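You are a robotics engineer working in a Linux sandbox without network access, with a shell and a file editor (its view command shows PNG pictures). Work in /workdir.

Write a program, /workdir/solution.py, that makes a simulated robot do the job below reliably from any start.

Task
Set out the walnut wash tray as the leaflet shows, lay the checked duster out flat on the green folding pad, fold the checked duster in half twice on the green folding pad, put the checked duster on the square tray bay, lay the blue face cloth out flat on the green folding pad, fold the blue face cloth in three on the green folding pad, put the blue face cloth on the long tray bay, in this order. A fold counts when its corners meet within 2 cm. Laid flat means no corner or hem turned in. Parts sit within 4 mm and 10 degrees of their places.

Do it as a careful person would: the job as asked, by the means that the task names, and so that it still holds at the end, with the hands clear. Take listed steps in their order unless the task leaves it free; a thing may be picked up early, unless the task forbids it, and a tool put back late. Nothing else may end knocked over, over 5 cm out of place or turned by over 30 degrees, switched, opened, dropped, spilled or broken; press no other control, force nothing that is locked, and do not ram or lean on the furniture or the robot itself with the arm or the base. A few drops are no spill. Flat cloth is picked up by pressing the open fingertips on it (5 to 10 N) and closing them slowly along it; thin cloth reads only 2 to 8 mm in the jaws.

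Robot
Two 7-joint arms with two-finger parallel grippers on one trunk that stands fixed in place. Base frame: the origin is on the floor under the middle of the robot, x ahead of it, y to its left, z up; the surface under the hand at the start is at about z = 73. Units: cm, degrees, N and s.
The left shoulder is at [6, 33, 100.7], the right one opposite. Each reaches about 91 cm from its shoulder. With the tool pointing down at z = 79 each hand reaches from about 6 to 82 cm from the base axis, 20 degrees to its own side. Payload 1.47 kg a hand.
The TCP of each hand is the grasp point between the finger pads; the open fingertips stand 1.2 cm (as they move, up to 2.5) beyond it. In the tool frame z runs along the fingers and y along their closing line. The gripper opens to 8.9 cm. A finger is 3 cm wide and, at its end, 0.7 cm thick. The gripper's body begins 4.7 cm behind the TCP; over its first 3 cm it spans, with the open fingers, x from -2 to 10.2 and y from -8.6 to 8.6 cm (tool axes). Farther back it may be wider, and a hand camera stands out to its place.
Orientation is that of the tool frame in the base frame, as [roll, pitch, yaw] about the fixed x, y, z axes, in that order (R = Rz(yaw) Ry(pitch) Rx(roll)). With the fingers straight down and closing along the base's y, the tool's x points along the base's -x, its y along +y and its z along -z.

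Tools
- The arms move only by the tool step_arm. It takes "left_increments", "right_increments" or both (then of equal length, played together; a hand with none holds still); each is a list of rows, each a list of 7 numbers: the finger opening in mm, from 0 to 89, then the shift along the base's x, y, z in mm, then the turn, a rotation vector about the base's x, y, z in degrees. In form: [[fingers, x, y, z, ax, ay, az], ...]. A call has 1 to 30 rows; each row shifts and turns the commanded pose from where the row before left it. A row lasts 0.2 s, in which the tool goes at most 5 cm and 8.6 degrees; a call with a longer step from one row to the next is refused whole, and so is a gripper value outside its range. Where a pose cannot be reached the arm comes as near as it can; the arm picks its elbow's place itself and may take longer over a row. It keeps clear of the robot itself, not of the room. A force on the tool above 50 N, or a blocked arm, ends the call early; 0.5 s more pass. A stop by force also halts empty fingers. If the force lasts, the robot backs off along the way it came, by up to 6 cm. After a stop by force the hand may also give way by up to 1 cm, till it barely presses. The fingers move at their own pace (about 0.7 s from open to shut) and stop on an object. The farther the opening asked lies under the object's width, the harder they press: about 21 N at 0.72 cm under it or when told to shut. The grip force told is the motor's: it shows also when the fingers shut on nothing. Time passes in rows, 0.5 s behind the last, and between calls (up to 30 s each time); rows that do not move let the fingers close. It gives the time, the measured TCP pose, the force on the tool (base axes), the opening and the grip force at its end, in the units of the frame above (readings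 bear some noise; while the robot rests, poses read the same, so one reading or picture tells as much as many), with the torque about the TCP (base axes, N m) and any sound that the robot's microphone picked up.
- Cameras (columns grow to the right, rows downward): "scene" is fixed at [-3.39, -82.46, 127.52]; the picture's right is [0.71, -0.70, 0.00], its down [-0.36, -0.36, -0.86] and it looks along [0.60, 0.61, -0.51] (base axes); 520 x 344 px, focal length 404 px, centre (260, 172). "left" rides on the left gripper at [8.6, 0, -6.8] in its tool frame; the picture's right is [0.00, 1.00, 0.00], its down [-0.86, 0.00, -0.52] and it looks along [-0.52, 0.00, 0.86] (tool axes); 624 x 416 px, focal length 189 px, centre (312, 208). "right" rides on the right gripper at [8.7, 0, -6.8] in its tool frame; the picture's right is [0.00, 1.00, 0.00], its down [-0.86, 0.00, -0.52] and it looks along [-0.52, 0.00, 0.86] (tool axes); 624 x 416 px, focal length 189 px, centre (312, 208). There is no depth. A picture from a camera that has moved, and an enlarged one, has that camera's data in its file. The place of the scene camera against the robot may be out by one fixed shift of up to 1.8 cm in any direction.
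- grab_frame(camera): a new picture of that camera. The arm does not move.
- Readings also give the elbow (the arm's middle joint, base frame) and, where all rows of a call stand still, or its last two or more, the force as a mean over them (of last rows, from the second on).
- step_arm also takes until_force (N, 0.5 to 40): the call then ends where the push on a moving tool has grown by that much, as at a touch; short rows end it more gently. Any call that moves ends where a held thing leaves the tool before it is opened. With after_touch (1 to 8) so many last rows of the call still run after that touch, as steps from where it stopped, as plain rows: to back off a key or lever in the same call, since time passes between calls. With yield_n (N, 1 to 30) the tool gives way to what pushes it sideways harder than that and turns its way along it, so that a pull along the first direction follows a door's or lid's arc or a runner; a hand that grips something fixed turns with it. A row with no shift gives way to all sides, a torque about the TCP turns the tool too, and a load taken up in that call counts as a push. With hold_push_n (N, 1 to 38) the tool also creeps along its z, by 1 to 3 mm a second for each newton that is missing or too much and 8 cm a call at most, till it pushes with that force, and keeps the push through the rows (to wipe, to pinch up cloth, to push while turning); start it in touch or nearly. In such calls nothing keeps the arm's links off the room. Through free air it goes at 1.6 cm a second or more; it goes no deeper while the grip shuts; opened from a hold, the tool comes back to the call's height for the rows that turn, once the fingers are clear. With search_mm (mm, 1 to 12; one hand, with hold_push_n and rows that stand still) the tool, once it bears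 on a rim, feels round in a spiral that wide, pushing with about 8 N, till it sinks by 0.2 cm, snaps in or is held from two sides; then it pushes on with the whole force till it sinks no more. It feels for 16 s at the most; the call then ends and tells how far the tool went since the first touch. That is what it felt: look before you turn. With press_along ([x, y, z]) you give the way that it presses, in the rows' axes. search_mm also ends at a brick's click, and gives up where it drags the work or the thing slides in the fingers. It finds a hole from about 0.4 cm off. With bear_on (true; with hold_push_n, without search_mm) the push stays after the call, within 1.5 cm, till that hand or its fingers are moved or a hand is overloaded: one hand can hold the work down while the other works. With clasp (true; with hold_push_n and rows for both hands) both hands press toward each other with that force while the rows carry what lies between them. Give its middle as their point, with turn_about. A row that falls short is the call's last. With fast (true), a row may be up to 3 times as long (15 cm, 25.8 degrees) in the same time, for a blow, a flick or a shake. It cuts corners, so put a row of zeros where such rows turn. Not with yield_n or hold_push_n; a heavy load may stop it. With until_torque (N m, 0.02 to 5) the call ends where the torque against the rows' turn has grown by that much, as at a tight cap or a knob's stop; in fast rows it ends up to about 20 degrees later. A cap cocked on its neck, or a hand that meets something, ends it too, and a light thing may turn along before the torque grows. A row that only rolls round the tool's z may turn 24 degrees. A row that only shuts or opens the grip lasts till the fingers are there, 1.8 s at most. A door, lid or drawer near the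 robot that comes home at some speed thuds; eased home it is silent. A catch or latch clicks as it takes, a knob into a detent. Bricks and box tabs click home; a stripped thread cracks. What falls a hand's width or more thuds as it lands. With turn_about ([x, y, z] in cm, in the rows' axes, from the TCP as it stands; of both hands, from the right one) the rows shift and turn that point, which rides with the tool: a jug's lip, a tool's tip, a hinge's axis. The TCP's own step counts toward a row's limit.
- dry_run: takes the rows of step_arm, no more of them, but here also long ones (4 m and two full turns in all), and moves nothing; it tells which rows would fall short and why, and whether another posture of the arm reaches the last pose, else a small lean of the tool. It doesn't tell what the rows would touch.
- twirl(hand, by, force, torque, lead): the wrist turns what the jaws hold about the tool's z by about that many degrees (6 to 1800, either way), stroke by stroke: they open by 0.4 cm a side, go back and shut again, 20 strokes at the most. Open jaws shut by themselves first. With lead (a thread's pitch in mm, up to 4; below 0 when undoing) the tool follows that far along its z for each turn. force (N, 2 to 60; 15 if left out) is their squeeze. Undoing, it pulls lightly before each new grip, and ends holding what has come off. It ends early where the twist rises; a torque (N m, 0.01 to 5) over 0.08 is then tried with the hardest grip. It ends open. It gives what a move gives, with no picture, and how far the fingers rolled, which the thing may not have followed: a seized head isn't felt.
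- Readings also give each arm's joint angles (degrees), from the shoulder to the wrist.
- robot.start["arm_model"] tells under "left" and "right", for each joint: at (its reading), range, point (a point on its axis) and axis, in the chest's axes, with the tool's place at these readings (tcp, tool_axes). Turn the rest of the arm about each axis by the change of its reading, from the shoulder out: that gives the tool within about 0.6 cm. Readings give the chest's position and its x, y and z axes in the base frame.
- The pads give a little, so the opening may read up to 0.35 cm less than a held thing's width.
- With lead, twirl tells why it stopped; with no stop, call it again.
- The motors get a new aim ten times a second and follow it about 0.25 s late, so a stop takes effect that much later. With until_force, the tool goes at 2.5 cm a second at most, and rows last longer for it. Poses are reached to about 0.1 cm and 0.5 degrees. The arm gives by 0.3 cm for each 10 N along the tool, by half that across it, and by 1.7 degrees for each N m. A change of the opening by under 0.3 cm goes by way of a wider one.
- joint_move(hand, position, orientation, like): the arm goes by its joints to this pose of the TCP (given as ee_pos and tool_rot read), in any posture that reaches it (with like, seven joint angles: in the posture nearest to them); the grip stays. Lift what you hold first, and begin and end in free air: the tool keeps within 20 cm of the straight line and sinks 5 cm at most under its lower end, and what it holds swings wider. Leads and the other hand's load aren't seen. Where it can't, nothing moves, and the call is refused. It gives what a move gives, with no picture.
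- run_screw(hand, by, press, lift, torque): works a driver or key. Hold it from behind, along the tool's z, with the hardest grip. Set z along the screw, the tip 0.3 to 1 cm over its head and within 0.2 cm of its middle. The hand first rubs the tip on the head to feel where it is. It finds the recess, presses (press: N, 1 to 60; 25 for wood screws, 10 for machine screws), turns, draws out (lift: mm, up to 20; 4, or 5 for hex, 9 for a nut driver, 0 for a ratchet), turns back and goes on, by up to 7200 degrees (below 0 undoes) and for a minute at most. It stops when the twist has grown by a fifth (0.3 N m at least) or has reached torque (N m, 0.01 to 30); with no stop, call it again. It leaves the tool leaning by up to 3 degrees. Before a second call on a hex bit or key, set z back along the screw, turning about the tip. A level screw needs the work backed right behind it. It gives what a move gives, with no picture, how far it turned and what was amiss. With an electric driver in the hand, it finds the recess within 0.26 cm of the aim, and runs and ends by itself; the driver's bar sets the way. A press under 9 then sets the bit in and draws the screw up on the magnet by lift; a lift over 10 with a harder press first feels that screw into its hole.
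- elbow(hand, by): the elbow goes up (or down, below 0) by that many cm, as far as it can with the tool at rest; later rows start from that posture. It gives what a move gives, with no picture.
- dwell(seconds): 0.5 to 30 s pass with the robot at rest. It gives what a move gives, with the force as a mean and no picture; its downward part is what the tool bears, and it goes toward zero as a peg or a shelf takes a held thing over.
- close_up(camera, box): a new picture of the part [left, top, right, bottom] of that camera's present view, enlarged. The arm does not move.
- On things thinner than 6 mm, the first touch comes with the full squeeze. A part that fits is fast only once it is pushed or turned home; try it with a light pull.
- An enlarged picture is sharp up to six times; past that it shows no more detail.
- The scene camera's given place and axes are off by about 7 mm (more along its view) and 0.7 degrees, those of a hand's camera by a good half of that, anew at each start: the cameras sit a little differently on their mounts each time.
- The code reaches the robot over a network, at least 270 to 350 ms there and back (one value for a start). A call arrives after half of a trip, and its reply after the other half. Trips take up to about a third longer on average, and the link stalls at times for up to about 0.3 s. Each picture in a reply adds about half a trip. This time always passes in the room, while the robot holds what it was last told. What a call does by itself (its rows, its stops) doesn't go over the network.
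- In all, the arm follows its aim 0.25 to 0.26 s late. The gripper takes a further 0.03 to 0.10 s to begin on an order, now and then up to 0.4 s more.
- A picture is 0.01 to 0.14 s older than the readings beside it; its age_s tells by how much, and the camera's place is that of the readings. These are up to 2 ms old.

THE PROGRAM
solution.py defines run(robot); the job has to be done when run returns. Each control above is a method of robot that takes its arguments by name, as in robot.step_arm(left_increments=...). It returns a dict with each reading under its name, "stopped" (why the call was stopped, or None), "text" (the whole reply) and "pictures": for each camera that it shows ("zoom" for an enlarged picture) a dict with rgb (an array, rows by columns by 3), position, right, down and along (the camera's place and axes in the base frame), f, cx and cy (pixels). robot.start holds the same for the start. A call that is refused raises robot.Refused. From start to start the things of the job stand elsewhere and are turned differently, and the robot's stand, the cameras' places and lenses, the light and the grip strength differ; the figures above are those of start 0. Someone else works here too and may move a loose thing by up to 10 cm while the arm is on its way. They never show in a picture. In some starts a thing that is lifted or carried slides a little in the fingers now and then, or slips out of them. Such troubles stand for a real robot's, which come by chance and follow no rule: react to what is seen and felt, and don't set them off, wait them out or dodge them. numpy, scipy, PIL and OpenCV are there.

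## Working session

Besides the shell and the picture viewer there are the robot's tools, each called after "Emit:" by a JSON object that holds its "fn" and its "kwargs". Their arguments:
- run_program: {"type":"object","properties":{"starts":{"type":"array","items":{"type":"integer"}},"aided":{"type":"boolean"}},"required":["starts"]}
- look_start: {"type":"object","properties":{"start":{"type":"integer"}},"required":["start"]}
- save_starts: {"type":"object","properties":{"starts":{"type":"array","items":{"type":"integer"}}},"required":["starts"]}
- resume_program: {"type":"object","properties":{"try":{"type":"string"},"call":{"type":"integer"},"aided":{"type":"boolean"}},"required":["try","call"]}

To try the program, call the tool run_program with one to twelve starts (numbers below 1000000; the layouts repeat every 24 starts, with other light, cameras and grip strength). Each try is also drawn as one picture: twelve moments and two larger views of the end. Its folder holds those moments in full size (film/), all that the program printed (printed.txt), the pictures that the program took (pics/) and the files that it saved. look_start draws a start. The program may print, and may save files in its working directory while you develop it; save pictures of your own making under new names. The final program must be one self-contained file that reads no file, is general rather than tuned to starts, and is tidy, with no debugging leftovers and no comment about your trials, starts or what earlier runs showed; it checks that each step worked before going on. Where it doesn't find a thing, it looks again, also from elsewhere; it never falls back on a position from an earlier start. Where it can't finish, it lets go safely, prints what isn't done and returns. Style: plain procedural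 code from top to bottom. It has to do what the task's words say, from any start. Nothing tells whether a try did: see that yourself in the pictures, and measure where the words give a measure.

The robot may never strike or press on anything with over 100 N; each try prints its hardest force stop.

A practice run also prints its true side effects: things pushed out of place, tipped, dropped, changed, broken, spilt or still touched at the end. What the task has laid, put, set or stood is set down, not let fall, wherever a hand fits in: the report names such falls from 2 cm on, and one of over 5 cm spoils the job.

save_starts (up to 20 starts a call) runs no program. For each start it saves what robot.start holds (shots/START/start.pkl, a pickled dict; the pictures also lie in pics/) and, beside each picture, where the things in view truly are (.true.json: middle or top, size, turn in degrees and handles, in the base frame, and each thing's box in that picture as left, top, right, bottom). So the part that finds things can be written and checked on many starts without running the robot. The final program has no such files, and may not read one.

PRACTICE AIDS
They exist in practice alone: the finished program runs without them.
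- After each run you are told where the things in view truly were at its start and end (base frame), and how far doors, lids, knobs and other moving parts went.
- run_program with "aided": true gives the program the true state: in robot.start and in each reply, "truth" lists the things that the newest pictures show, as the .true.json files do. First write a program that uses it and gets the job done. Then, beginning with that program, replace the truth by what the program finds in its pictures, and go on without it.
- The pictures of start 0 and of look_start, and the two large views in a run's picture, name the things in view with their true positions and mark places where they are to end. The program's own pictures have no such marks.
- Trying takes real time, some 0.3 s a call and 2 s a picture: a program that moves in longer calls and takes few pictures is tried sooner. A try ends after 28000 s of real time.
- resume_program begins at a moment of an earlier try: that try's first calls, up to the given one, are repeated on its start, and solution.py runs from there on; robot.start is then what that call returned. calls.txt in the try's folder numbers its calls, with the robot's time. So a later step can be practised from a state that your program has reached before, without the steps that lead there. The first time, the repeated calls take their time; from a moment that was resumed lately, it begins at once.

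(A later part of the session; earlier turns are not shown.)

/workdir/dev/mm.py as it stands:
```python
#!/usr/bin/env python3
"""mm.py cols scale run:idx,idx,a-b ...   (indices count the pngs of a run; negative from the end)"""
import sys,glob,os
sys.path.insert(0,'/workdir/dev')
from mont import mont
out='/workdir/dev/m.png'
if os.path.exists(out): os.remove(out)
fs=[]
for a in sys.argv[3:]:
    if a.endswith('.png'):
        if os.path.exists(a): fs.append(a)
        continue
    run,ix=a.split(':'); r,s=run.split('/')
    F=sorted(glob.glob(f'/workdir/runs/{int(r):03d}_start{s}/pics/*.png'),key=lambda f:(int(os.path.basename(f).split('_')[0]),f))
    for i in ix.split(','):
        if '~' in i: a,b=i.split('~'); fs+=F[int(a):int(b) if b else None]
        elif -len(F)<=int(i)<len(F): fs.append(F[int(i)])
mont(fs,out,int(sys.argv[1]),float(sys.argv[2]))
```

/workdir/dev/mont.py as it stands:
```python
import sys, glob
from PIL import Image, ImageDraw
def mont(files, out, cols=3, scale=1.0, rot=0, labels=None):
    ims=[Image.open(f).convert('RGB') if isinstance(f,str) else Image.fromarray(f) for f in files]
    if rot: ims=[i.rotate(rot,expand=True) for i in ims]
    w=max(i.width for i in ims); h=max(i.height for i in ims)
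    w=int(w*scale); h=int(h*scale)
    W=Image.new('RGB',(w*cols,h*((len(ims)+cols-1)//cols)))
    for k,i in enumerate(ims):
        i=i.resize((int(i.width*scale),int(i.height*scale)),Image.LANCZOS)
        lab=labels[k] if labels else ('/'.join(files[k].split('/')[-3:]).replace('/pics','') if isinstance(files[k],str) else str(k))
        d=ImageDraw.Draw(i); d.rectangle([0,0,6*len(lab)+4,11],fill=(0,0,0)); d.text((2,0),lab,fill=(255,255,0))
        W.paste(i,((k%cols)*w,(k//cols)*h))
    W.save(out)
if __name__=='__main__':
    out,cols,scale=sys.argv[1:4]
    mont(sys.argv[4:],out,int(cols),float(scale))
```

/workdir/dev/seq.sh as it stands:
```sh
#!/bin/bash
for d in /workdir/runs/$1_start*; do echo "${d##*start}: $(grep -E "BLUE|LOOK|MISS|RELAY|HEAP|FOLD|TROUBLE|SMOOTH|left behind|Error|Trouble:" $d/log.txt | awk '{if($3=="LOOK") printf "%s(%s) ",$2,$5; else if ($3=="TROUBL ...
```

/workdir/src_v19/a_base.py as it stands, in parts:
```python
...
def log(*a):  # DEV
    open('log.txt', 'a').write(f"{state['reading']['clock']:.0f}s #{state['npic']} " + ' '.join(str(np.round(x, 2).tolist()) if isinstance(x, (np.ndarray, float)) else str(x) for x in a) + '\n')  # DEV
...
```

Emit:
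{"fn": "run_program", "kwargs": {"starts": [0,1,6,12,16,3,2,9,13,15,10,22], "aided": true}}

```text
start 0: the program ran to its end; ended at 662 s after 245 calls; force stops 0; side effects: none; picture: runs/020_start0/film.png
truly, at the start (base frame, cm): white soap dish middle [74.2, -0.9, 74.2], turned -75.0 degrees; lilac guest soap middle [70.5, 12.4, 74.2], turned 88.0 degrees; teal tooth mug middle [73.8, -13.5, 77.2], turned -121.0 degrees; green shampoo bottle middle [72.5, -29.0, 76.6], turned -93.0 degrees; orange shower gel bottle middle [74.1, -38.0, 76.6], turned 12.0 degrees; pink lotion bottle middle [71.8, -22.5, 76.6], turned 65.0 degrees; checked duster middle [43.1, 19.0, 74.8]; green folding pad top [50.5, -11.5, 73.3], turned 90.0 degrees; square tray bay top [44.3, -41.2, 73.6], turned 90.0 degrees; blue face cloth middle [63.1, 24.0, 75.3]; long tray bay top [50.5, -56.6, 73.6], turned 90.0 degrees; walnut wash tray middle [50.5, -47.5, 73.9], turned -90.0 degrees
truly, at the end (base frame, cm): white soap dish middle [74.2, -0.9, 74.2], turned -75.0 degrees; lilac guest soap middle [70.5, 12.4, 74.2], turned 88.0 degrees; teal tooth mug middle [73.8, -13.5, 77.2], turned -121.0 degrees; green shampoo bottle middle [72.5, -29.0, 76.6], turned -93.0 degrees; orange shower gel bottle middle [74.1, -38.0, 76.6], turned 12.0 degrees; pink lotion bottle middle [72.4, -22.4, 76.6], turned 66.0 degrees; checked duster middle [44.3, -39.6, 74.2]; green folding pad top [50.5, -11.5, 73.3], turned 90.0 degrees; square tray bay top [44.3, -41.2, 73.6], turned 90.0 degrees; blue face cloth middle [47.7, -54.9, 74.6]; long tray bay top [50.5, -56.6, 73.6], turned 90.0 degrees; walnut wash tray middle [50.5, -47.5, 73.9], turned -90.0 degrees

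start 1: the program ran to its end; ended at 680 s after 249 calls; force stops 0; side effects: none; picture: runs/020_start1/film.png
truly, at the start (base frame, cm): white soap dish middle [74.7, 0.9, 74.2], turned -101.0 degrees; lilac guest soap middle [73.0, 21.9, 74.2], turned 25.0 degrees; teal tooth mug middle [76.5, -12.9, 77.2], turned -168.0 degrees; green shampoo bottle middle [70.5, -25.4, 76.6], turned -102.0 degrees; orange shower gel bottle middle [70.1, -36.2, 76.6], turned 90.0 degrees; pink lotion bottle middle [80.8, -29.3, 76.6], turned 148.0 degrees; checked duster middle [46.2, 28.5, 75.0]; green folding pad top [50.5, -1.5, 73.3], turned 90.0 degrees; square tray bay top [44.3, -31.2, 73.6], turned 90.0 degrees; blue face cloth middle [62.8, 29.7, 75.2]; long tray bay top [50.5, -46.6, 73.6], turned 90.0 degrees; walnut wash tray middle [50.5, -37.5, 73.9], turned -90.0 degrees
truly, at the end (base frame, cm): white soap dish middle [74.7, 0.9, 74.2], turned -101.0 degrees; lilac guest soap middle [73.0, 21.9, 74.2], turned 25.0 degrees; teal tooth mug middle [76.5, -12.9, 77.2], turned -168.0 degrees; green shampoo bottle middle [70.5, -25.4, 76.6], turned -102.0 degrees; orange shower gel bottle middle [70.1, -36.2, 76.6], turned 90.0 degrees; pink lotion bottle middle [80.8, -29.3, 76.6], turned 148.0 degrees; checked duster middle [44.2, -30.3, 74.0]; green folding pad top [50.5, -1.5, 73.3], turned 90.0 degrees; square tray bay top [44.3, -31.2, 73.6], turned 90.0 degrees; blue face cloth middle [50.5, -47.3, 74.4]; long tray bay top [50.5, -46.6, 73.6], turned 90.0 degrees; walnut wash tray middle [50.5, -37.5, 73.9], turned -90.0 degrees

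start 6: the program ran to its end; ended at 670 s after 248 calls; force stops 0; side effects: none; picture: runs/020_start6/film.png
truly, at the start (base frame, cm): white soap dish middle [64.3, -10.0, 74.2], turned 43.0 degrees; lilac guest soap middle [64.3, 14.9, 74.2], turned 59.0 degrees; teal tooth mug middle [70.3, -34.8, 77.2], turned 148.0 degrees; green shampoo bottle middle [59.6, -46.0, 76.6], turned 169.0 degrees; orange shower gel bottle middle [62.0, -34.5, 76.6], turned -148.0 degrees; pink lotion bottle middle [63.5, -25.3, 76.6], turned -48.0 degrees; checked duster middle [28.4, 24.2, 75.0]; green folding pad top [40.5, -6.5, 73.3], turned 90.0 degrees; square tray bay top [34.3, -36.2, 73.6], turned 90.0 degrees; blue face cloth middle [51.2, 27.5, 75.4]; long tray bay top [40.5, -51.6, 73.6], turned 90.0 degrees; walnut wash tray middle [40.5, -42.5, 73.9], turned -90.0 degrees
truly, at the end (base frame, cm): white soap dish middle [64.3, -10.0, 74.2], turned 43.0 degrees; lilac guest soap middle [64.3, 14.9, 74.2], turned 59.0 degrees; teal tooth mug middle [70.3, -34.8, 77.2], turned 148.0 degrees; green shampoo bottle middle [59.6, -46.0, 76.6], turned 169.0 degrees; orange shower gel bottle middle [62.0, -34.5, 76.6], turned -148.0 degrees; pink lotion bottle middle [63.5, -25.3, 76.6], turned -48.0 degrees; checked duster middle [34.7, -35.5, 74.1]; green folding pad top [40.5, -6.5, 73.3], turned 90.0 degrees; square tray bay top [34.3, -36.2, 73.6], turned 90.0 degrees; blue face cloth middle [41.7, -51.3, 74.5]; long tray bay top [40.5, -51.6, 73.6], turned 90.0 degrees; walnut wash tray middle [40.5, -42.5, 73.9], turned -90.0 degrees

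start 12: the program ran to its end; ended at 706 s after 264 calls; force stops 0; side effects: none; picture: runs/020_start12/film.png
truly, at the start (base frame, cm): white soap dish middle [76.2, 3.2, 74.2], turned -67.0 degrees; lilac guest soap middle [76.2, 17.0, 74.2], turned 43.0 degrees; teal tooth mug middle [77.1, -10.6, 77.2], turned 40.0 degrees; green shampoo bottle middle [73.1, -41.7, 76.6], turned 14.0 degrees; orange shower gel bottle middle [75.4, -25.6, 76.6], turned -162.0 degrees; pink lotion bottle middle [70.1, -5.6, 76.6], turned 92.0 degrees; checked duster middle [36.3, 26.4, 74.4]; green folding pad top [50.5, -1.5, 73.3], turned 90.0 degrees; square tray bay top [44.3, -31.2, 73.6], turned 90.0 degrees; blue face cloth middle [60.4, 28.7, 75.2]; long tray bay top [50.5, -46.6, 73.6], turned 90.0 degrees; walnut wash tray middle [50.5, -37.5, 73.9], turned -90.0 degrees; wash tray leaflet middle [92.9, -5.0, 86.3], turned -90.0 degrees
truly, at the end (base frame, cm): white soap dish middle [76.2, 3.2, 74.2], turned -67.0 degrees; lilac guest soap middle [76.2, 17.0, 74.2], turned 43.0 degrees; teal tooth mug middle [77.1, -10.6, 77.2], turned 40.0 degrees; green shampoo bottle middle [73.1, -41.7, 76.6], turned 14.0 degrees; orange shower gel bottle middle [75.4, -25.6, 76.6], turned -162.0 degrees; pink lotion bottle middle [70.1, -5.6, 76.6], turned 92.0 degrees; checked duster middle [44.1, -31.6, 74.6]; green folding pad top [50.5, -1.5, 73.3], turned 90.0 degrees; square tray bay top [44.3, -31.2, 73.6], turned 90.0 degrees; blue face cloth middle [50.4, -48.6, 75.0]; long tray bay top [50.5, -46.6, 73.6], turned 90.0 degrees; walnut wash tray middle [50.5, -37.5, 73.9], turned -90.0 degrees

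start 16: the program ran to its end; ended at 579 s after 215 calls; force stops 0; side effects: none; picture: runs/020_start16/film.png
truly, at the start (base frame, cm): white soap dish middle [68.4, 10.1, 74.2], turned 90.0 degrees; lilac guest soap middle [60.2, 11.5, 74.2], turned -99.0 degrees; teal tooth mug middle [61.2, -1.8, 77.2], turned 90.0 degrees; green shampoo bottle middle [63.3, 22.8, 76.6], turned 120.0 degrees; orange shower gel bottle middle [68.1, -3.9, 76.6], turned -165.0 degrees; pink lotion bottle middle [61.7, -23.9, 76.6], turned -76.0 degrees; checked duster middle [37.4, 40.0, 74.7]; green folding pad top [40.5, 8.5, 73.3], turned 90.0 degrees; square tray bay top [34.3, -21.2, 73.6], turned 90.0 degrees; blue face cloth middle [53.7, 42.4, 74.8]; long tray bay top [40.5, -36.6, 73.6], turned 90.0 degrees; walnut wash tray middle [40.5, -27.5, 73.9], turned -90.0 degrees; wash tray leaflet middle [82.9, 5.0, 86.3], turned -90.0 degrees
truly, at the end (base frame, cm): white soap dish middle [68.4, 10.1, 74.2], turned 90.0 degrees; lilac guest soap middle [60.2, 11.5, 74.2], turned -100.0 degrees; teal tooth mug middle [67.5, -0.9, 77.2], turned 97.0 degrees; green shampoo bottle middle [63.3, 22.8, 76.6], turned 120.0 degrees; orange shower gel bottle middle [69.5, -4.7, 76.6], turned 179.0 degrees; pink lotion bottle middle [61.7, -23.9, 76.6], turned -76.0 degrees; checked duster middle [35.1, -21.2, 74.3]; green folding pad top [40.5, 8.5, 73.3], turned 90.0 degrees; square tray bay top [34.3, -21.2, 73.6], turned 90.0 degrees; blue face cloth middle [41.8, 1.7, 73.6]; long tray bay top [40.5, -36.6, 73.6], turned 90.0 degrees; walnut wash tray middle [40.5, -27.5, 73.9], turned -90.0 degrees

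start 3: the program ran to its end; ended at 731 s after 270 calls; force stops 0; side effects: none; picture: runs/020_start3/film.png
truly, at the start (base frame, cm): white soap dish middle [71.1, -2.7, 74.2], turned -87.0 degrees; lilac guest soap middle [70.3, 11.3, 74.2], turned 56.0 degrees; teal tooth mug middle [68.9, -14.0, 77.2], turned -161.0 degrees; green shampoo bottle middle [69.6, -42.3, 76.6], turned -92.0 degrees; orange shower gel bottle middle [70.7, -26.9, 76.6], turned 104.0 degrees; pink lotion bottle middle [75.4, -37.0, 76.6], turned -172.0 degrees; checked duster middle [35.9, 15.7, 75.4]; green folding pad top [45.5, -6.5, 73.3], turned 90.0 degrees; square tray bay top [39.3, -36.2, 73.6], turned 90.0 degrees; blue face cloth middle [58.1, 25.9, 75.0]; long tray bay top [45.5, -51.6, 73.6], turned 90.0 degrees; walnut wash tray middle [45.5, -42.5, 73.9], turned -90.0 degrees
truly, at the end (base frame, cm): white soap dish middle [71.1, -2.7, 74.2], turned -87.0 degrees; lilac guest soap middle [70.3, 11.3, 74.2], turned 56.0 degrees; teal tooth mug middle [68.9, -14.0, 77.2], turned -161.0 degrees; green shampoo bottle middle [69.6, -42.3, 76.6], turned -92.0 degrees; orange shower gel bottle middle [70.7, -26.9, 76.6], turned 104.0 degrees; pink lotion bottle middle [75.4, -37.0, 76.6], turned -172.0 degrees; checked duster middle [39.6, -35.1, 74.1]; green folding pad top [45.5, -6.5, 73.3], turned 90.0 degrees; square tray bay top [39.3, -36.2, 73.6], turned 90.0 degrees; blue face cloth middle [44.4, -52.7, 74.3]; long tray bay top [45.5, -51.6, 73.6], turned 90.0 degrees; walnut wash tray middle [45.5, -42.5, 73.9], turned -90.0 degrees

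start 2: the program ran to its end; ended at 611 s after 230 calls; force stops 0; side effects: none; picture: runs/020_start2/film.png
truly, at the start (base frame, cm): white soap dish middle [68.3, 12.1, 74.2], turned -98.0 degrees; lilac guest soap middle [62.5, 27.7, 74.2], turned 56.0 degrees; teal tooth mug middle [66.5, -12.3, 77.2], turned -39.0 degrees; green shampoo bottle middle [65.5, -20.2, 76.6], turned -61.0 degrees; orange shower gel bottle middle [61.4, -5.0, 76.6], turned 177.0 degrees; pink lotion bottle middle [65.6, 3.7, 76.6], turned 81.0 degrees; checked duster middle [27.2, 39.6, 75.0]; green folding pad top [40.5, 8.5, 73.3], turned 90.0 degrees; square tray bay top [34.3, -21.2, 73.6], turned 90.0 degrees; blue face cloth middle [45.9, 36.1, 74.8]; long tray bay top [40.5, -36.6, 73.6], turned 90.0 degrees; walnut wash tray middle [40.5, -27.5, 73.9], turned -90.0 degrees
truly, at the end (base frame, cm): white soap dish middle [68.3, 12.1, 74.2], turned -98.0 degrees; lilac guest soap middle [62.5, 27.7, 74.2], turned 56.0 degrees; teal tooth mug middle [66.5, -12.3, 77.2], turned -39.0 degrees; green shampoo bottle middle [65.5, -20.2, 76.6], turned -61.0 degrees; orange shower gel bottle middle [65.5, -4.6, 74.5], turned 94.0 degrees; pink lotion bottle middle [65.6, 3.7, 76.6], turned 81.0 degrees; checked duster middle [35.5, -20.6, 74.3]; green folding pad top [40.5, 8.5, 73.3], turned 90.0 degrees; square tray bay top [34.2, -21.2, 73.6], turned 90.0 degrees; blue face cloth middle [40.8, -35.8, 74.1]; long tray bay top [40.5, -36.6, 73.6], turned 90.0 degrees; walnut wash tray middle [40.5, -27.5, 73.9], turned -90.0 degrees

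start 9: the program ran to its end; ended at 598 s after 230 calls; force stops 0; side effects: none; picture: runs/020_start9/film.png
truly, at the start (base frame, cm): white soap dish middle [64.0, -3.2, 74.2], turned -88.0 degrees; lilac guest soap middle [65.4, 14.7, 74.2], turned -119.0 degrees; teal tooth mug middle [64.0, -14.0, 77.2], turned -90.0 degrees; green shampoo bottle middle [64.8, -28.9, 76.6], turned 1.0 degrees; orange shower gel bottle middle [60.8, -21.3, 76.6], turned -75.0 degrees; pink lotion bottle middle [65.4, -41.3, 76.6], turned 48.0 degrees; checked duster middle [34.4, 17.6, 74.7]; green folding pad top [40.5, -6.5, 73.3], turned 90.0 degrees; square tray bay top [34.3, -36.2, 73.6], turned 90.0 degrees; blue face cloth middle [53.5, 23.2, 75.2]; long tray bay top [40.5, -51.6, 73.6], turned 90.0 degrees; walnut wash tray middle [40.5, -42.5, 73.9], turned -90.0 degrees; wash tray leaflet middle [82.4, -9.2, 86.3], turned -93.0 degrees
truly, at the end (base frame, cm): white soap dish middle [64.0, -3.2, 74.2], turned -88.0 degrees; lilac guest soap middle [65.4, 14.7, 74.2], turned -119.0 degrees; teal tooth mug middle [64.2, -13.8, 77.2], turned -87.0 degrees; green shampoo bottle middle [64.8, -28.9, 76.6], turned 1.0 degrees; orange shower gel bottle middle [60.8, -21.4, 76.6], turned -74.0 degrees; pink lotion bottle middle [65.4, -41.3, 76.6], turned 48.0 degrees; checked duster middle [35.3, -35.2, 74.2]; green folding pad top [40.5, -6.5, 73.3], turned 90.0 degrees; square tray bay top [34.3, -36.2, 73.6], turned 90.0 degrees; blue face cloth middle [40.2, -53.3, 74.4]; long tray bay top [40.5, -51.6, 73.6], turned 90.0 degrees; walnut wash tray middle [40.5, -42.5, 73.9], turned -90.0 degrees

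start 13: the program ran to its end; ended at 643 s after 236 calls; force stops 0; side effects: none; picture: runs/020_start13/film.png
truly, at the start (base frame, cm): white soap dish middle [76.6, 3.3, 74.2], turned -87.0 degrees; lilac guest soap middle [81.2, 22.6, 74.2], turned 16.0 degrees; teal tooth mug middle [73.5, -8.8, 77.2], turned -159.0 degrees; green shampoo bottle middle [70.9, -20.0, 76.6], turned 19.0 degrees; orange shower gel bottle middle [72.8, -41.6, 76.6], turned -152.0 degrees; pink lotion bottle middle [75.5, -27.1, 76.6], turned -10.0 degrees; checked duster middle [36.3, 26.9, 74.6]; green folding pad top [50.5, -1.5, 73.3], turned 90.0 degrees; square tray bay top [44.3, -31.2, 73.6], turned 90.0 degrees; blue face cloth middle [63.4, 23.8, 74.9]; long tray bay top [50.5, -46.6, 73.6], turned 90.0 degrees; walnut wash tray middle [50.5, -37.5, 73.9], turned -90.0 degrees
truly, at the end (base frame, cm): white soap dish middle [76.6, 3.3, 74.2], turned -87.0 degrees; lilac guest soap middle [81.2, 22.6, 74.2], turned 16.0 degrees; teal tooth mug middle [73.5, -8.8, 77.2], turned -159.0 degrees; green shampoo bottle middle [70.9, -20.0, 76.6], turned 19.0 degrees; orange shower gel bottle middle [72.8, -41.6, 76.6], turned -152.0 degrees; pink lotion bottle middle [75.5, -27.1, 76.6], turned -10.0 degrees; checked duster middle [45.3, -29.6, 74.5]; green folding pad top [50.5, -1.5, 73.3], turned 90.0 degrees; square tray bay top [44.3, -31.2, 73.6], turned 90.0 degrees; blue face cloth middle [49.4, -47.8, 74.6]; long tray bay top [50.5, -46.6, 73.6], turned 90.0 degrees; walnut wash tray middle [50.5, -37.5, 73.9], turned -90.0 degrees

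start 15: the program ran to its end; ended at 678 s after 245 calls; force stops 0; side effects: none; picture: runs/020_start15/film.png
truly, at the start (base frame, cm): white soap dish middle [74.0, 14.0, 74.2], turned -99.0 degrees; lilac guest soap middle [74.9, 30.2, 74.2], turned -43.0 degrees; teal tooth mug middle [72.7, 2.6, 77.2], turned -93.0 degrees; green shampoo bottle middle [70.3, -13.8, 76.6], turned -130.0 degrees; orange shower gel bottle middle [69.8, -5.9, 76.6], turned -35.0 degrees; pink lotion bottle middle [77.5, -11.1, 76.6], turned 18.0 degrees; checked duster middle [34.3, 34.3, 72.8]; green folding pad top [50.5, 8.5, 73.3], turned 90.0 degrees; square tray bay top [44.3, -21.2, 73.6], turned 90.0 degrees; blue face cloth middle [59.0, 43.8, 75.1]; long tray bay top [50.5, -36.6, 73.6], turned 90.0 degrees; walnut wash tray middle [50.5, -27.5, 73.9], turned -90.0 degrees
truly, at the end (base frame, cm): white soap dish middle [74.0, 14.0, 74.2], turned -99.0 degrees; lilac guest soap middle [74.9, 30.2, 74.2], turned -43.0 degrees; teal tooth mug middle [72.7, 2.6, 77.2], turned -93.0 degrees; green shampoo bottle middle [70.3, -13.8, 76.6], turned -130.0 degrees; orange shower gel bottle middle [69.9, -5.9, 76.6], turned -38.0 degrees; pink lotion bottle middle [77.5, -11.1, 76.6], turned 18.0 degrees; checked duster middle [44.4, -21.3, 74.5]; green folding pad top [50.5, 8.5, 73.3], turned 90.0 degrees; square tray bay top [44.3, -21.2, 73.6], turned 90.0 degrees; blue face cloth middle [49.1, 8.5, 73.5]; long tray bay top [50.5, -36.6, 73.6], turned 90.0 degrees; walnut wash tray middle [50.5, -27.5, 73.9], turned -90.0 degrees

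start 10: the program ran to its end; ended at 536 s after 194 calls; force stops 0; side effects: none; picture: runs/020_start10/film.png
truly, at the start (base frame, cm): white soap dish middle [69.2, 15.5, 74.2], turned -91.0 degrees; lilac guest soap middle [68.0, 28.4, 74.2], turned -153.0 degrees; teal tooth mug middle [68.7, 5.6, 77.2], turned -169.0 degrees; green shampoo bottle middle [65.4, -18.7, 76.6], turned -118.0 degrees; orange shower gel bottle middle [67.2, -8.0, 76.6], turned 25.0 degrees; pink lotion bottle middle [71.5, -22.2, 76.6], turned 118.0 degrees; checked duster middle [33.9, 35.1, 75.4]; green folding pad top [45.5, 8.5, 73.3], turned 90.0 degrees; square tray bay top [39.3, -21.2, 73.6], turned 90.0 degrees; blue face cloth middle [57.3, 44.7, 75.0]; long tray bay top [45.5, -36.6, 73.6], turned 90.0 degrees; walnut wash tray middle [45.5, -27.5, 73.9], turned -90.0 degrees; wash tray leaflet middle [85.9, 3.7, 86.3], turned -88.0 degrees
truly, at the end (base frame, cm): white soap dish middle [69.2, 15.5, 74.2], turned -91.0 degrees; lilac guest soap middle [68.0, 28.4, 74.2], turned -153.0 degrees; teal tooth mug middle [68.7, 5.6, 77.2], turned -169.0 degrees; green shampoo bottle middle [65.4, -18.7, 76.6], turned -118.0 degrees; orange shower gel bottle middle [67.2, -8.0, 76.6], turned 25.0 degrees; pink lotion bottle middle [71.5, -22.2, 76.6], turned 118.0 degrees; checked duster middle [39.7, -20.4, 74.4]; green folding pad top [45.5, 8.5, 73.3], turned 90.0 degrees; square tray bay top [39.3, -21.2, 73.6], turned 90.0 degrees; blue face cloth middle [45.7, -36.6, 74.2]; long tray bay top [45.5, -36.6, 73.6], turned 90.0 degrees; walnut wash tray middle [45.5, -27.5, 73.9], turned -90.0 degrees

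start 22: the program ran to its end; ended at 544 s after 210 calls; force stops 0; side effects: none; picture: runs/020_start22/film.png
truly, at the start (base frame, cm): white soap dish middle [75.2, 8.2, 74.2], turned -83.0 degrees; lilac guest soap middle [75.4, 18.2, 74.2], turned -156.0 degrees; teal tooth mug middle [76.7, -2.0, 77.2], turned 38.0 degrees; green shampoo bottle middle [77.5, -31.7, 76.6], turned -106.0 degrees; orange shower gel bottle middle [70.9, -9.1, 76.6], turned 172.0 degrees; pink lotion bottle middle [70.7, -16.5, 76.6], turned -92.0 degrees; checked duster middle [39.6, 30.5, 74.6]; green folding pad top [50.5, 3.5, 73.3], turned 90.0 degrees; square tray bay top [44.3, -26.2, 73.6], turned 90.0 degrees; blue face cloth middle [60.5, 32.4, 75.2]; long tray bay top [50.5, -41.6, 73.6], turned 90.0 degrees; walnut wash tray middle [50.5, -32.5, 73.9], turned -90.0 degrees; wash tray leaflet middle [92.9, 0.0, 86.3], turned -90.0 degrees
truly, at the end (base frame, cm): white soap dish middle [75.2, 8.2, 74.2], turned -83.0 degrees; lilac guest soap middle [75.4, 18.2, 74.2], turned -156.0 degrees; teal tooth mug middle [76.7, -2.0, 77.2], turned 38.0 degrees; green shampoo bottle middle [77.5, -31.7, 76.6], turned -106.0 degrees; orange shower gel bottle middle [71.3, -9.6, 76.6], turned 169.0 degrees; pink lotion bottle middle [70.7, -16.5, 76.6], turned -92.0 degrees; checked duster middle [44.0, -25.2, 74.1]; green folding pad top [50.5, 3.5, 73.3], turned 90.0 degrees; square tray bay top [44.3, -26.2, 73.6], turned 90.0 degrees; blue face cloth middle [49.6, -41.5, 74.2]; long tray bay top [50.5, -41.6, 73.6], turned 90.0 degrees; walnut wash tray middle [50.5, -32.5, 73.9], turned -90.0 degrees
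```

```bash
cd /workdir; bash dev/seq.sh 020; grep -H "far hem" runs/020*/log.txt | cut -c10-; cat > dev/pk.py <<'E'
"""pk.py run D|B start... : prints mm.py args for the fold's pictures"""
import sys,re
run,which=sys.argv[1:3]
for s in sys.argv[3:]:
    T=open(f'/workdir/runs/{int(run):03d}_start{s}/log.txt').read().split('BLUE')[which=='B']
    T=T[T.rfind('FOLD'):]; n=[int(x)-1 for x in re.findall(r'#(\d+) LOOK',T)]
    if len(n)<2: continue
    a,b=n[0],n[-1]
    print(f'{run}/{s}:'+','.join(map(str,[a+1,a+2,b-1,b,b+1] if which=='D' else [a+1,a+2,b,b+1])),end=' ')
E
python3 dev/mm.py 5 0.48 $(python3 dev/pk.py 20 D 0 2 1 9 6 13)
```

```text
0: #13(189) H #21(684) Sd #22(763) F #24(217) #28(221) B #30(119) H #38(524) V #39(539) R T<corner slipped  > #40(194) H #48(545) V #49(620) F #52(205) #57(223) 
1: #13(165) H M #21(698) Sd #22(694) V M #23(638) R #24(641) V #25(741) F #27(203) #31(192) B #33(130) H #47(408) V #48(610) Sd #49(619) Sd #50(632) F #53(234) #58(198) 
10: #13(164) #14(162) H #22(631) V M #23(693) Sd #24(764) F #26(201) #30(209) B #32(140) H #40(555) Sd #41(609) Sd #42(626) F #45(209) #50(203) 
12: #13(146) #14(161) H #22(555) V M #23(734) Sd #24(769) Sd #25(771) Sd #26(772) R M #27(735) Sd #28(753) F #30(164) #34(157) B #36(154) H #47(529) V M #48(546) R #49(596) Sd #50(636) F #53(241) #58(213) 
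13: #13(164) #14(171) H #22(498) V #23(591) R #24(722) Sd #25(763) F #27(191) #31(203) B #33(148) H #41(454) V #42(602) Sd #43(620) Sd #44(623) Sd #45(625) R #46(587) Sd #47(620) F #50(213) #55(189) 
15: #13(150) #14(167) H #25(660) V #26(724) Sd #27(768) Sd #28(771) Sd #29(775) R #30(714) Sd #31(768) F #33(207) #37(178) B #39(135) H #53(475) V #54(605) Sd #55(613) Sd #56(633) Sd #57(629) F T<left hand did not> 
16: #13(323) H M #27(657) V M #28(767) F #30(202) #34(191) B #36(141) H #44(507) V #45(565) Sd #46(578) R #47(606) Sd #48(627) F T<left hand did not> 
2: #13(161) #14(153) H #25(678) Sd #26(673) V M #27(731) Sd #28(768) Sd #29(771) Sd #30(777) F #32(204) #36(201) B #38(160) H #46(468) V #47(603) Sd #48(616) Sd #49(626) F #52(204) T<left hand did not> 
22: #13(212) #14(219) H #22(662) Sd #23(767) F #25(200) #29(198) B #31(144) H #42(543) V #43(548) Sd #44(595) R #45(601) Sd #46(625) F #49(235) #54(216) 
3: #13(186) #14(169) H #22(584) V T<corner slipped  > #23(211) H #31(585) R #32(716) Sd #33(765) F #35(204) #39(193) B #41(134) H #49(546) Sd #50(599) V #51(595) Sd #52(599) R #53(583) Sd #54(630) F #57(240) #62(190) 
6: #13(180) #14(181) H #22(603) #23(614) V #24(704) Sd #25(757) Sd #26(768) Sd #27(775) R #28(721) Sd #29(767) Sd #30(770) F #32(203) #36(195) B #38(136) H #52(503) V #53(608) Sd #54(618) F #57(216) #62(213) 
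9: #13(193) H #27(467) V M #28(706) Sd #29(759) F #31(203) #35(189) B #37(146) H #48(545) V #49(614) Sd #50(621) Sd #51(633) F #54(232) #59(193) 
start0/log.txt:597s #51 far hem [13.2, 13.3]
start1/log.txt:618s #52 far hem [13.3, 13.2]
start10/log.txt:475s #44 far hem [13.3, 13.0]
start12/log.txt:634s #52 far hem [13.6, 13.5]
start13/log.txt:580s #49 far hem [14.3, 13.8]
start16/log.txt:549s #50 far hem [13.9, 13.7]
start2/log.txt:544s #51 far hem [13.7, 14.2]
start22/log.txt:488s #48 far hem [13.8, 13.9]
start3/log.txt:670s #56 far hem [13.6, 13.7]
start6/log.txt:602s #56 far hem [12.1, 13.1]
start9/log.txt:534s #53 far hem [13.4, 13.3]
```

View /workdir/dev/m.png

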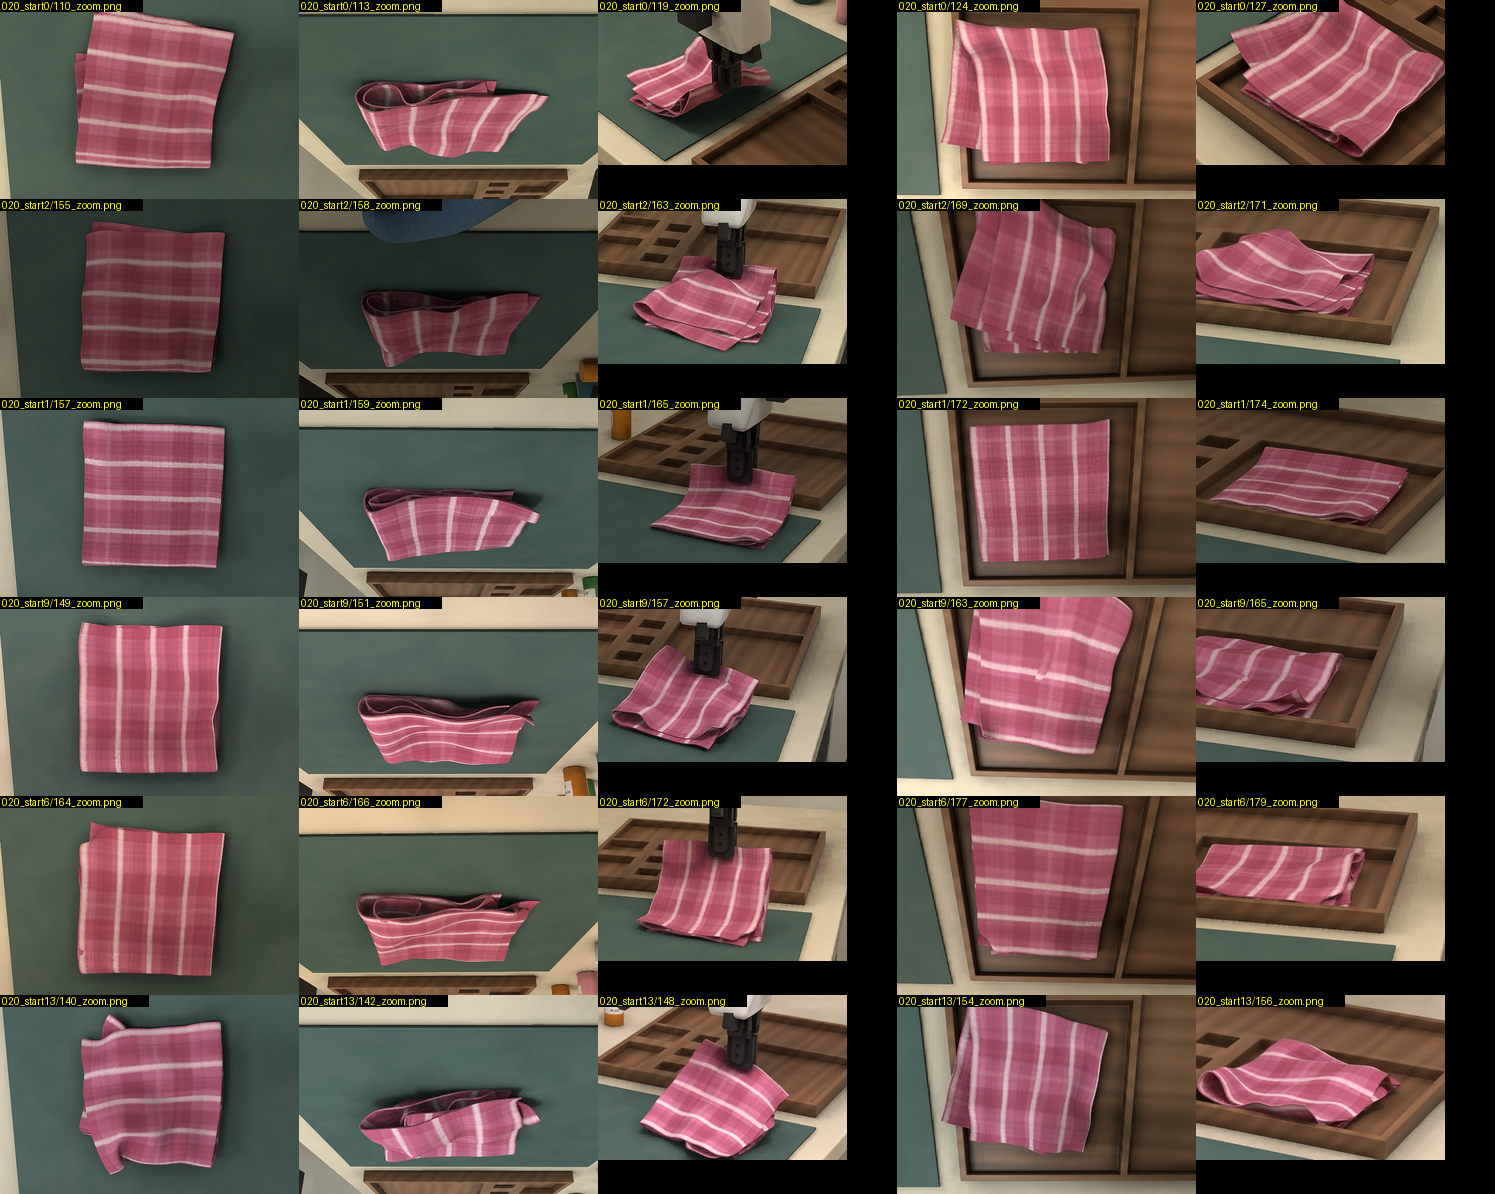

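```bash
cd /workdir; python3 dev/mm.py 5 0.48 $(python3 dev/pk.py 20 D 12 15 16 10 3 22); for s in 0 2 1 9 6 13 12 15 16 10 3 22; do echo $s $(awk '/BLUE/{exit} {print}' runs/020_start$s/log.txt | grep -A12 FOLD | grep -E "LOOK|pinched" | sed 's/ mid .*//; s/.*pinched.*L\[[^]]*\] \(w[0-9.]*\) R\[[^]]*\]/\1/; s/.*LOOK area//; s/sides//; s/gaps//'); done
```

```text
0 w0.36 w0.52 217 [14.1, 14.6, 16.5, 14.2] [0.2, 0.0, 1.4, 0.6] w8.9 w0.43 221 [14.1, 14.7, 13.1, 18.6] [1.0, 0.4, 0.1, 1.1]
2 w0.2 w0.22 204 [13.8, 13.8, 15.1, 14.6] [0.4, 0.0, 0.6, 0.6] w8.87 w0.25 201 [12.8, 12.5, 15.2, 18.0] [0.5, 0.2, 0.6, 3.0]
1 w0.23 w0.22 203 [14.4, 14.0, 14.4, 14.2] [0.2, 0.4, 0.1, 0.0] w8.87 w0.66 192 [14.1, 13.7, 13.9, 13.7] [0.2, 0.4, 0.0, 0.1]
9 w0.19 w0.22 203 [14.3, 13.9, 14.4, 14.4] [0.2, 0.1, 0.3, 0.3] w8.84 w0.23 189 [14.0, 13.8, 12.0, 15.9] [0.4, 0.7, 0.1, 1.4]
6 w0.2 w0.18 203 [14.0, 14.1, 14.7, 14.3] [0.1, 0.1, 0.8, 0.4] w8.88 w0.78 195 [13.7, 14.0, 14.2, 14.1] [0.0, 0.3, 0.2, 1.0]
13 w0.21 w0.2 191 [13.7, 14.4, 14.4, 13.5] [0.4, 0.4, 1.3, 1.5] w8.89 w0.62 203 [13.6, 13.9, 14.0, 16.2] [1.0, 0.1, 0.8, 0.9]
12 w0.23 w0.19 164 [11.3, 13.9, 12.3, 14.3] [0.3, 0.3, 0.9, 0.7] w8.88 w0.88 157 [13.5, 11.0, 14.0, 12.9] [2.2, 0.7, 0.0, 0.8]
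15 w0.52 w0.22 207 [14.2, 13.9, 15.0, 14.5] [0.2, 0.1, 1.1, 0.3] w8.87 w0.68 178 [12.9, 14.3, 13.8, 12.8] [0.4, 0.5, 0.1, 0.9]
16 w0.16 w0.2 202 [14.0, 13.9, 14.7, 14.4] [0.2, 0.1, 1.2, 0.3] w8.87 w0.62 191 [12.9, 14.1, 13.6, 15.3] [0.7, 0.3, 0.1, 1.4]
10 w0.2 w0.59 201 [13.2, 14.1, 15.3, 14.4] [0.3, 0.2, 0.9, 0.4] w8.88 w0.61 209 [14.4, 14.1, 12.7, 18.4] [2.6, 0.6, 0.3, 0.9]
3 w0.24 w0.17 204 [14.4, 13.4, 14.8, 14.8] [0.3, 0.2, 0.1, 0.9] w8.89 w0.71 193 [14.0, 13.6, 14.1, 13.9] [0.2, 0.3, 0.1, 0.1]
22 w0.18 w0.51 200 [14.2, 13.5, 14.4, 14.6] [0.4, 0.1, 0.6, 0.4] w8.89 w0.77 198 [13.5, 14.1, 14.5, 14.2] [0.1, 0.2, 0.1, 0.9]
```

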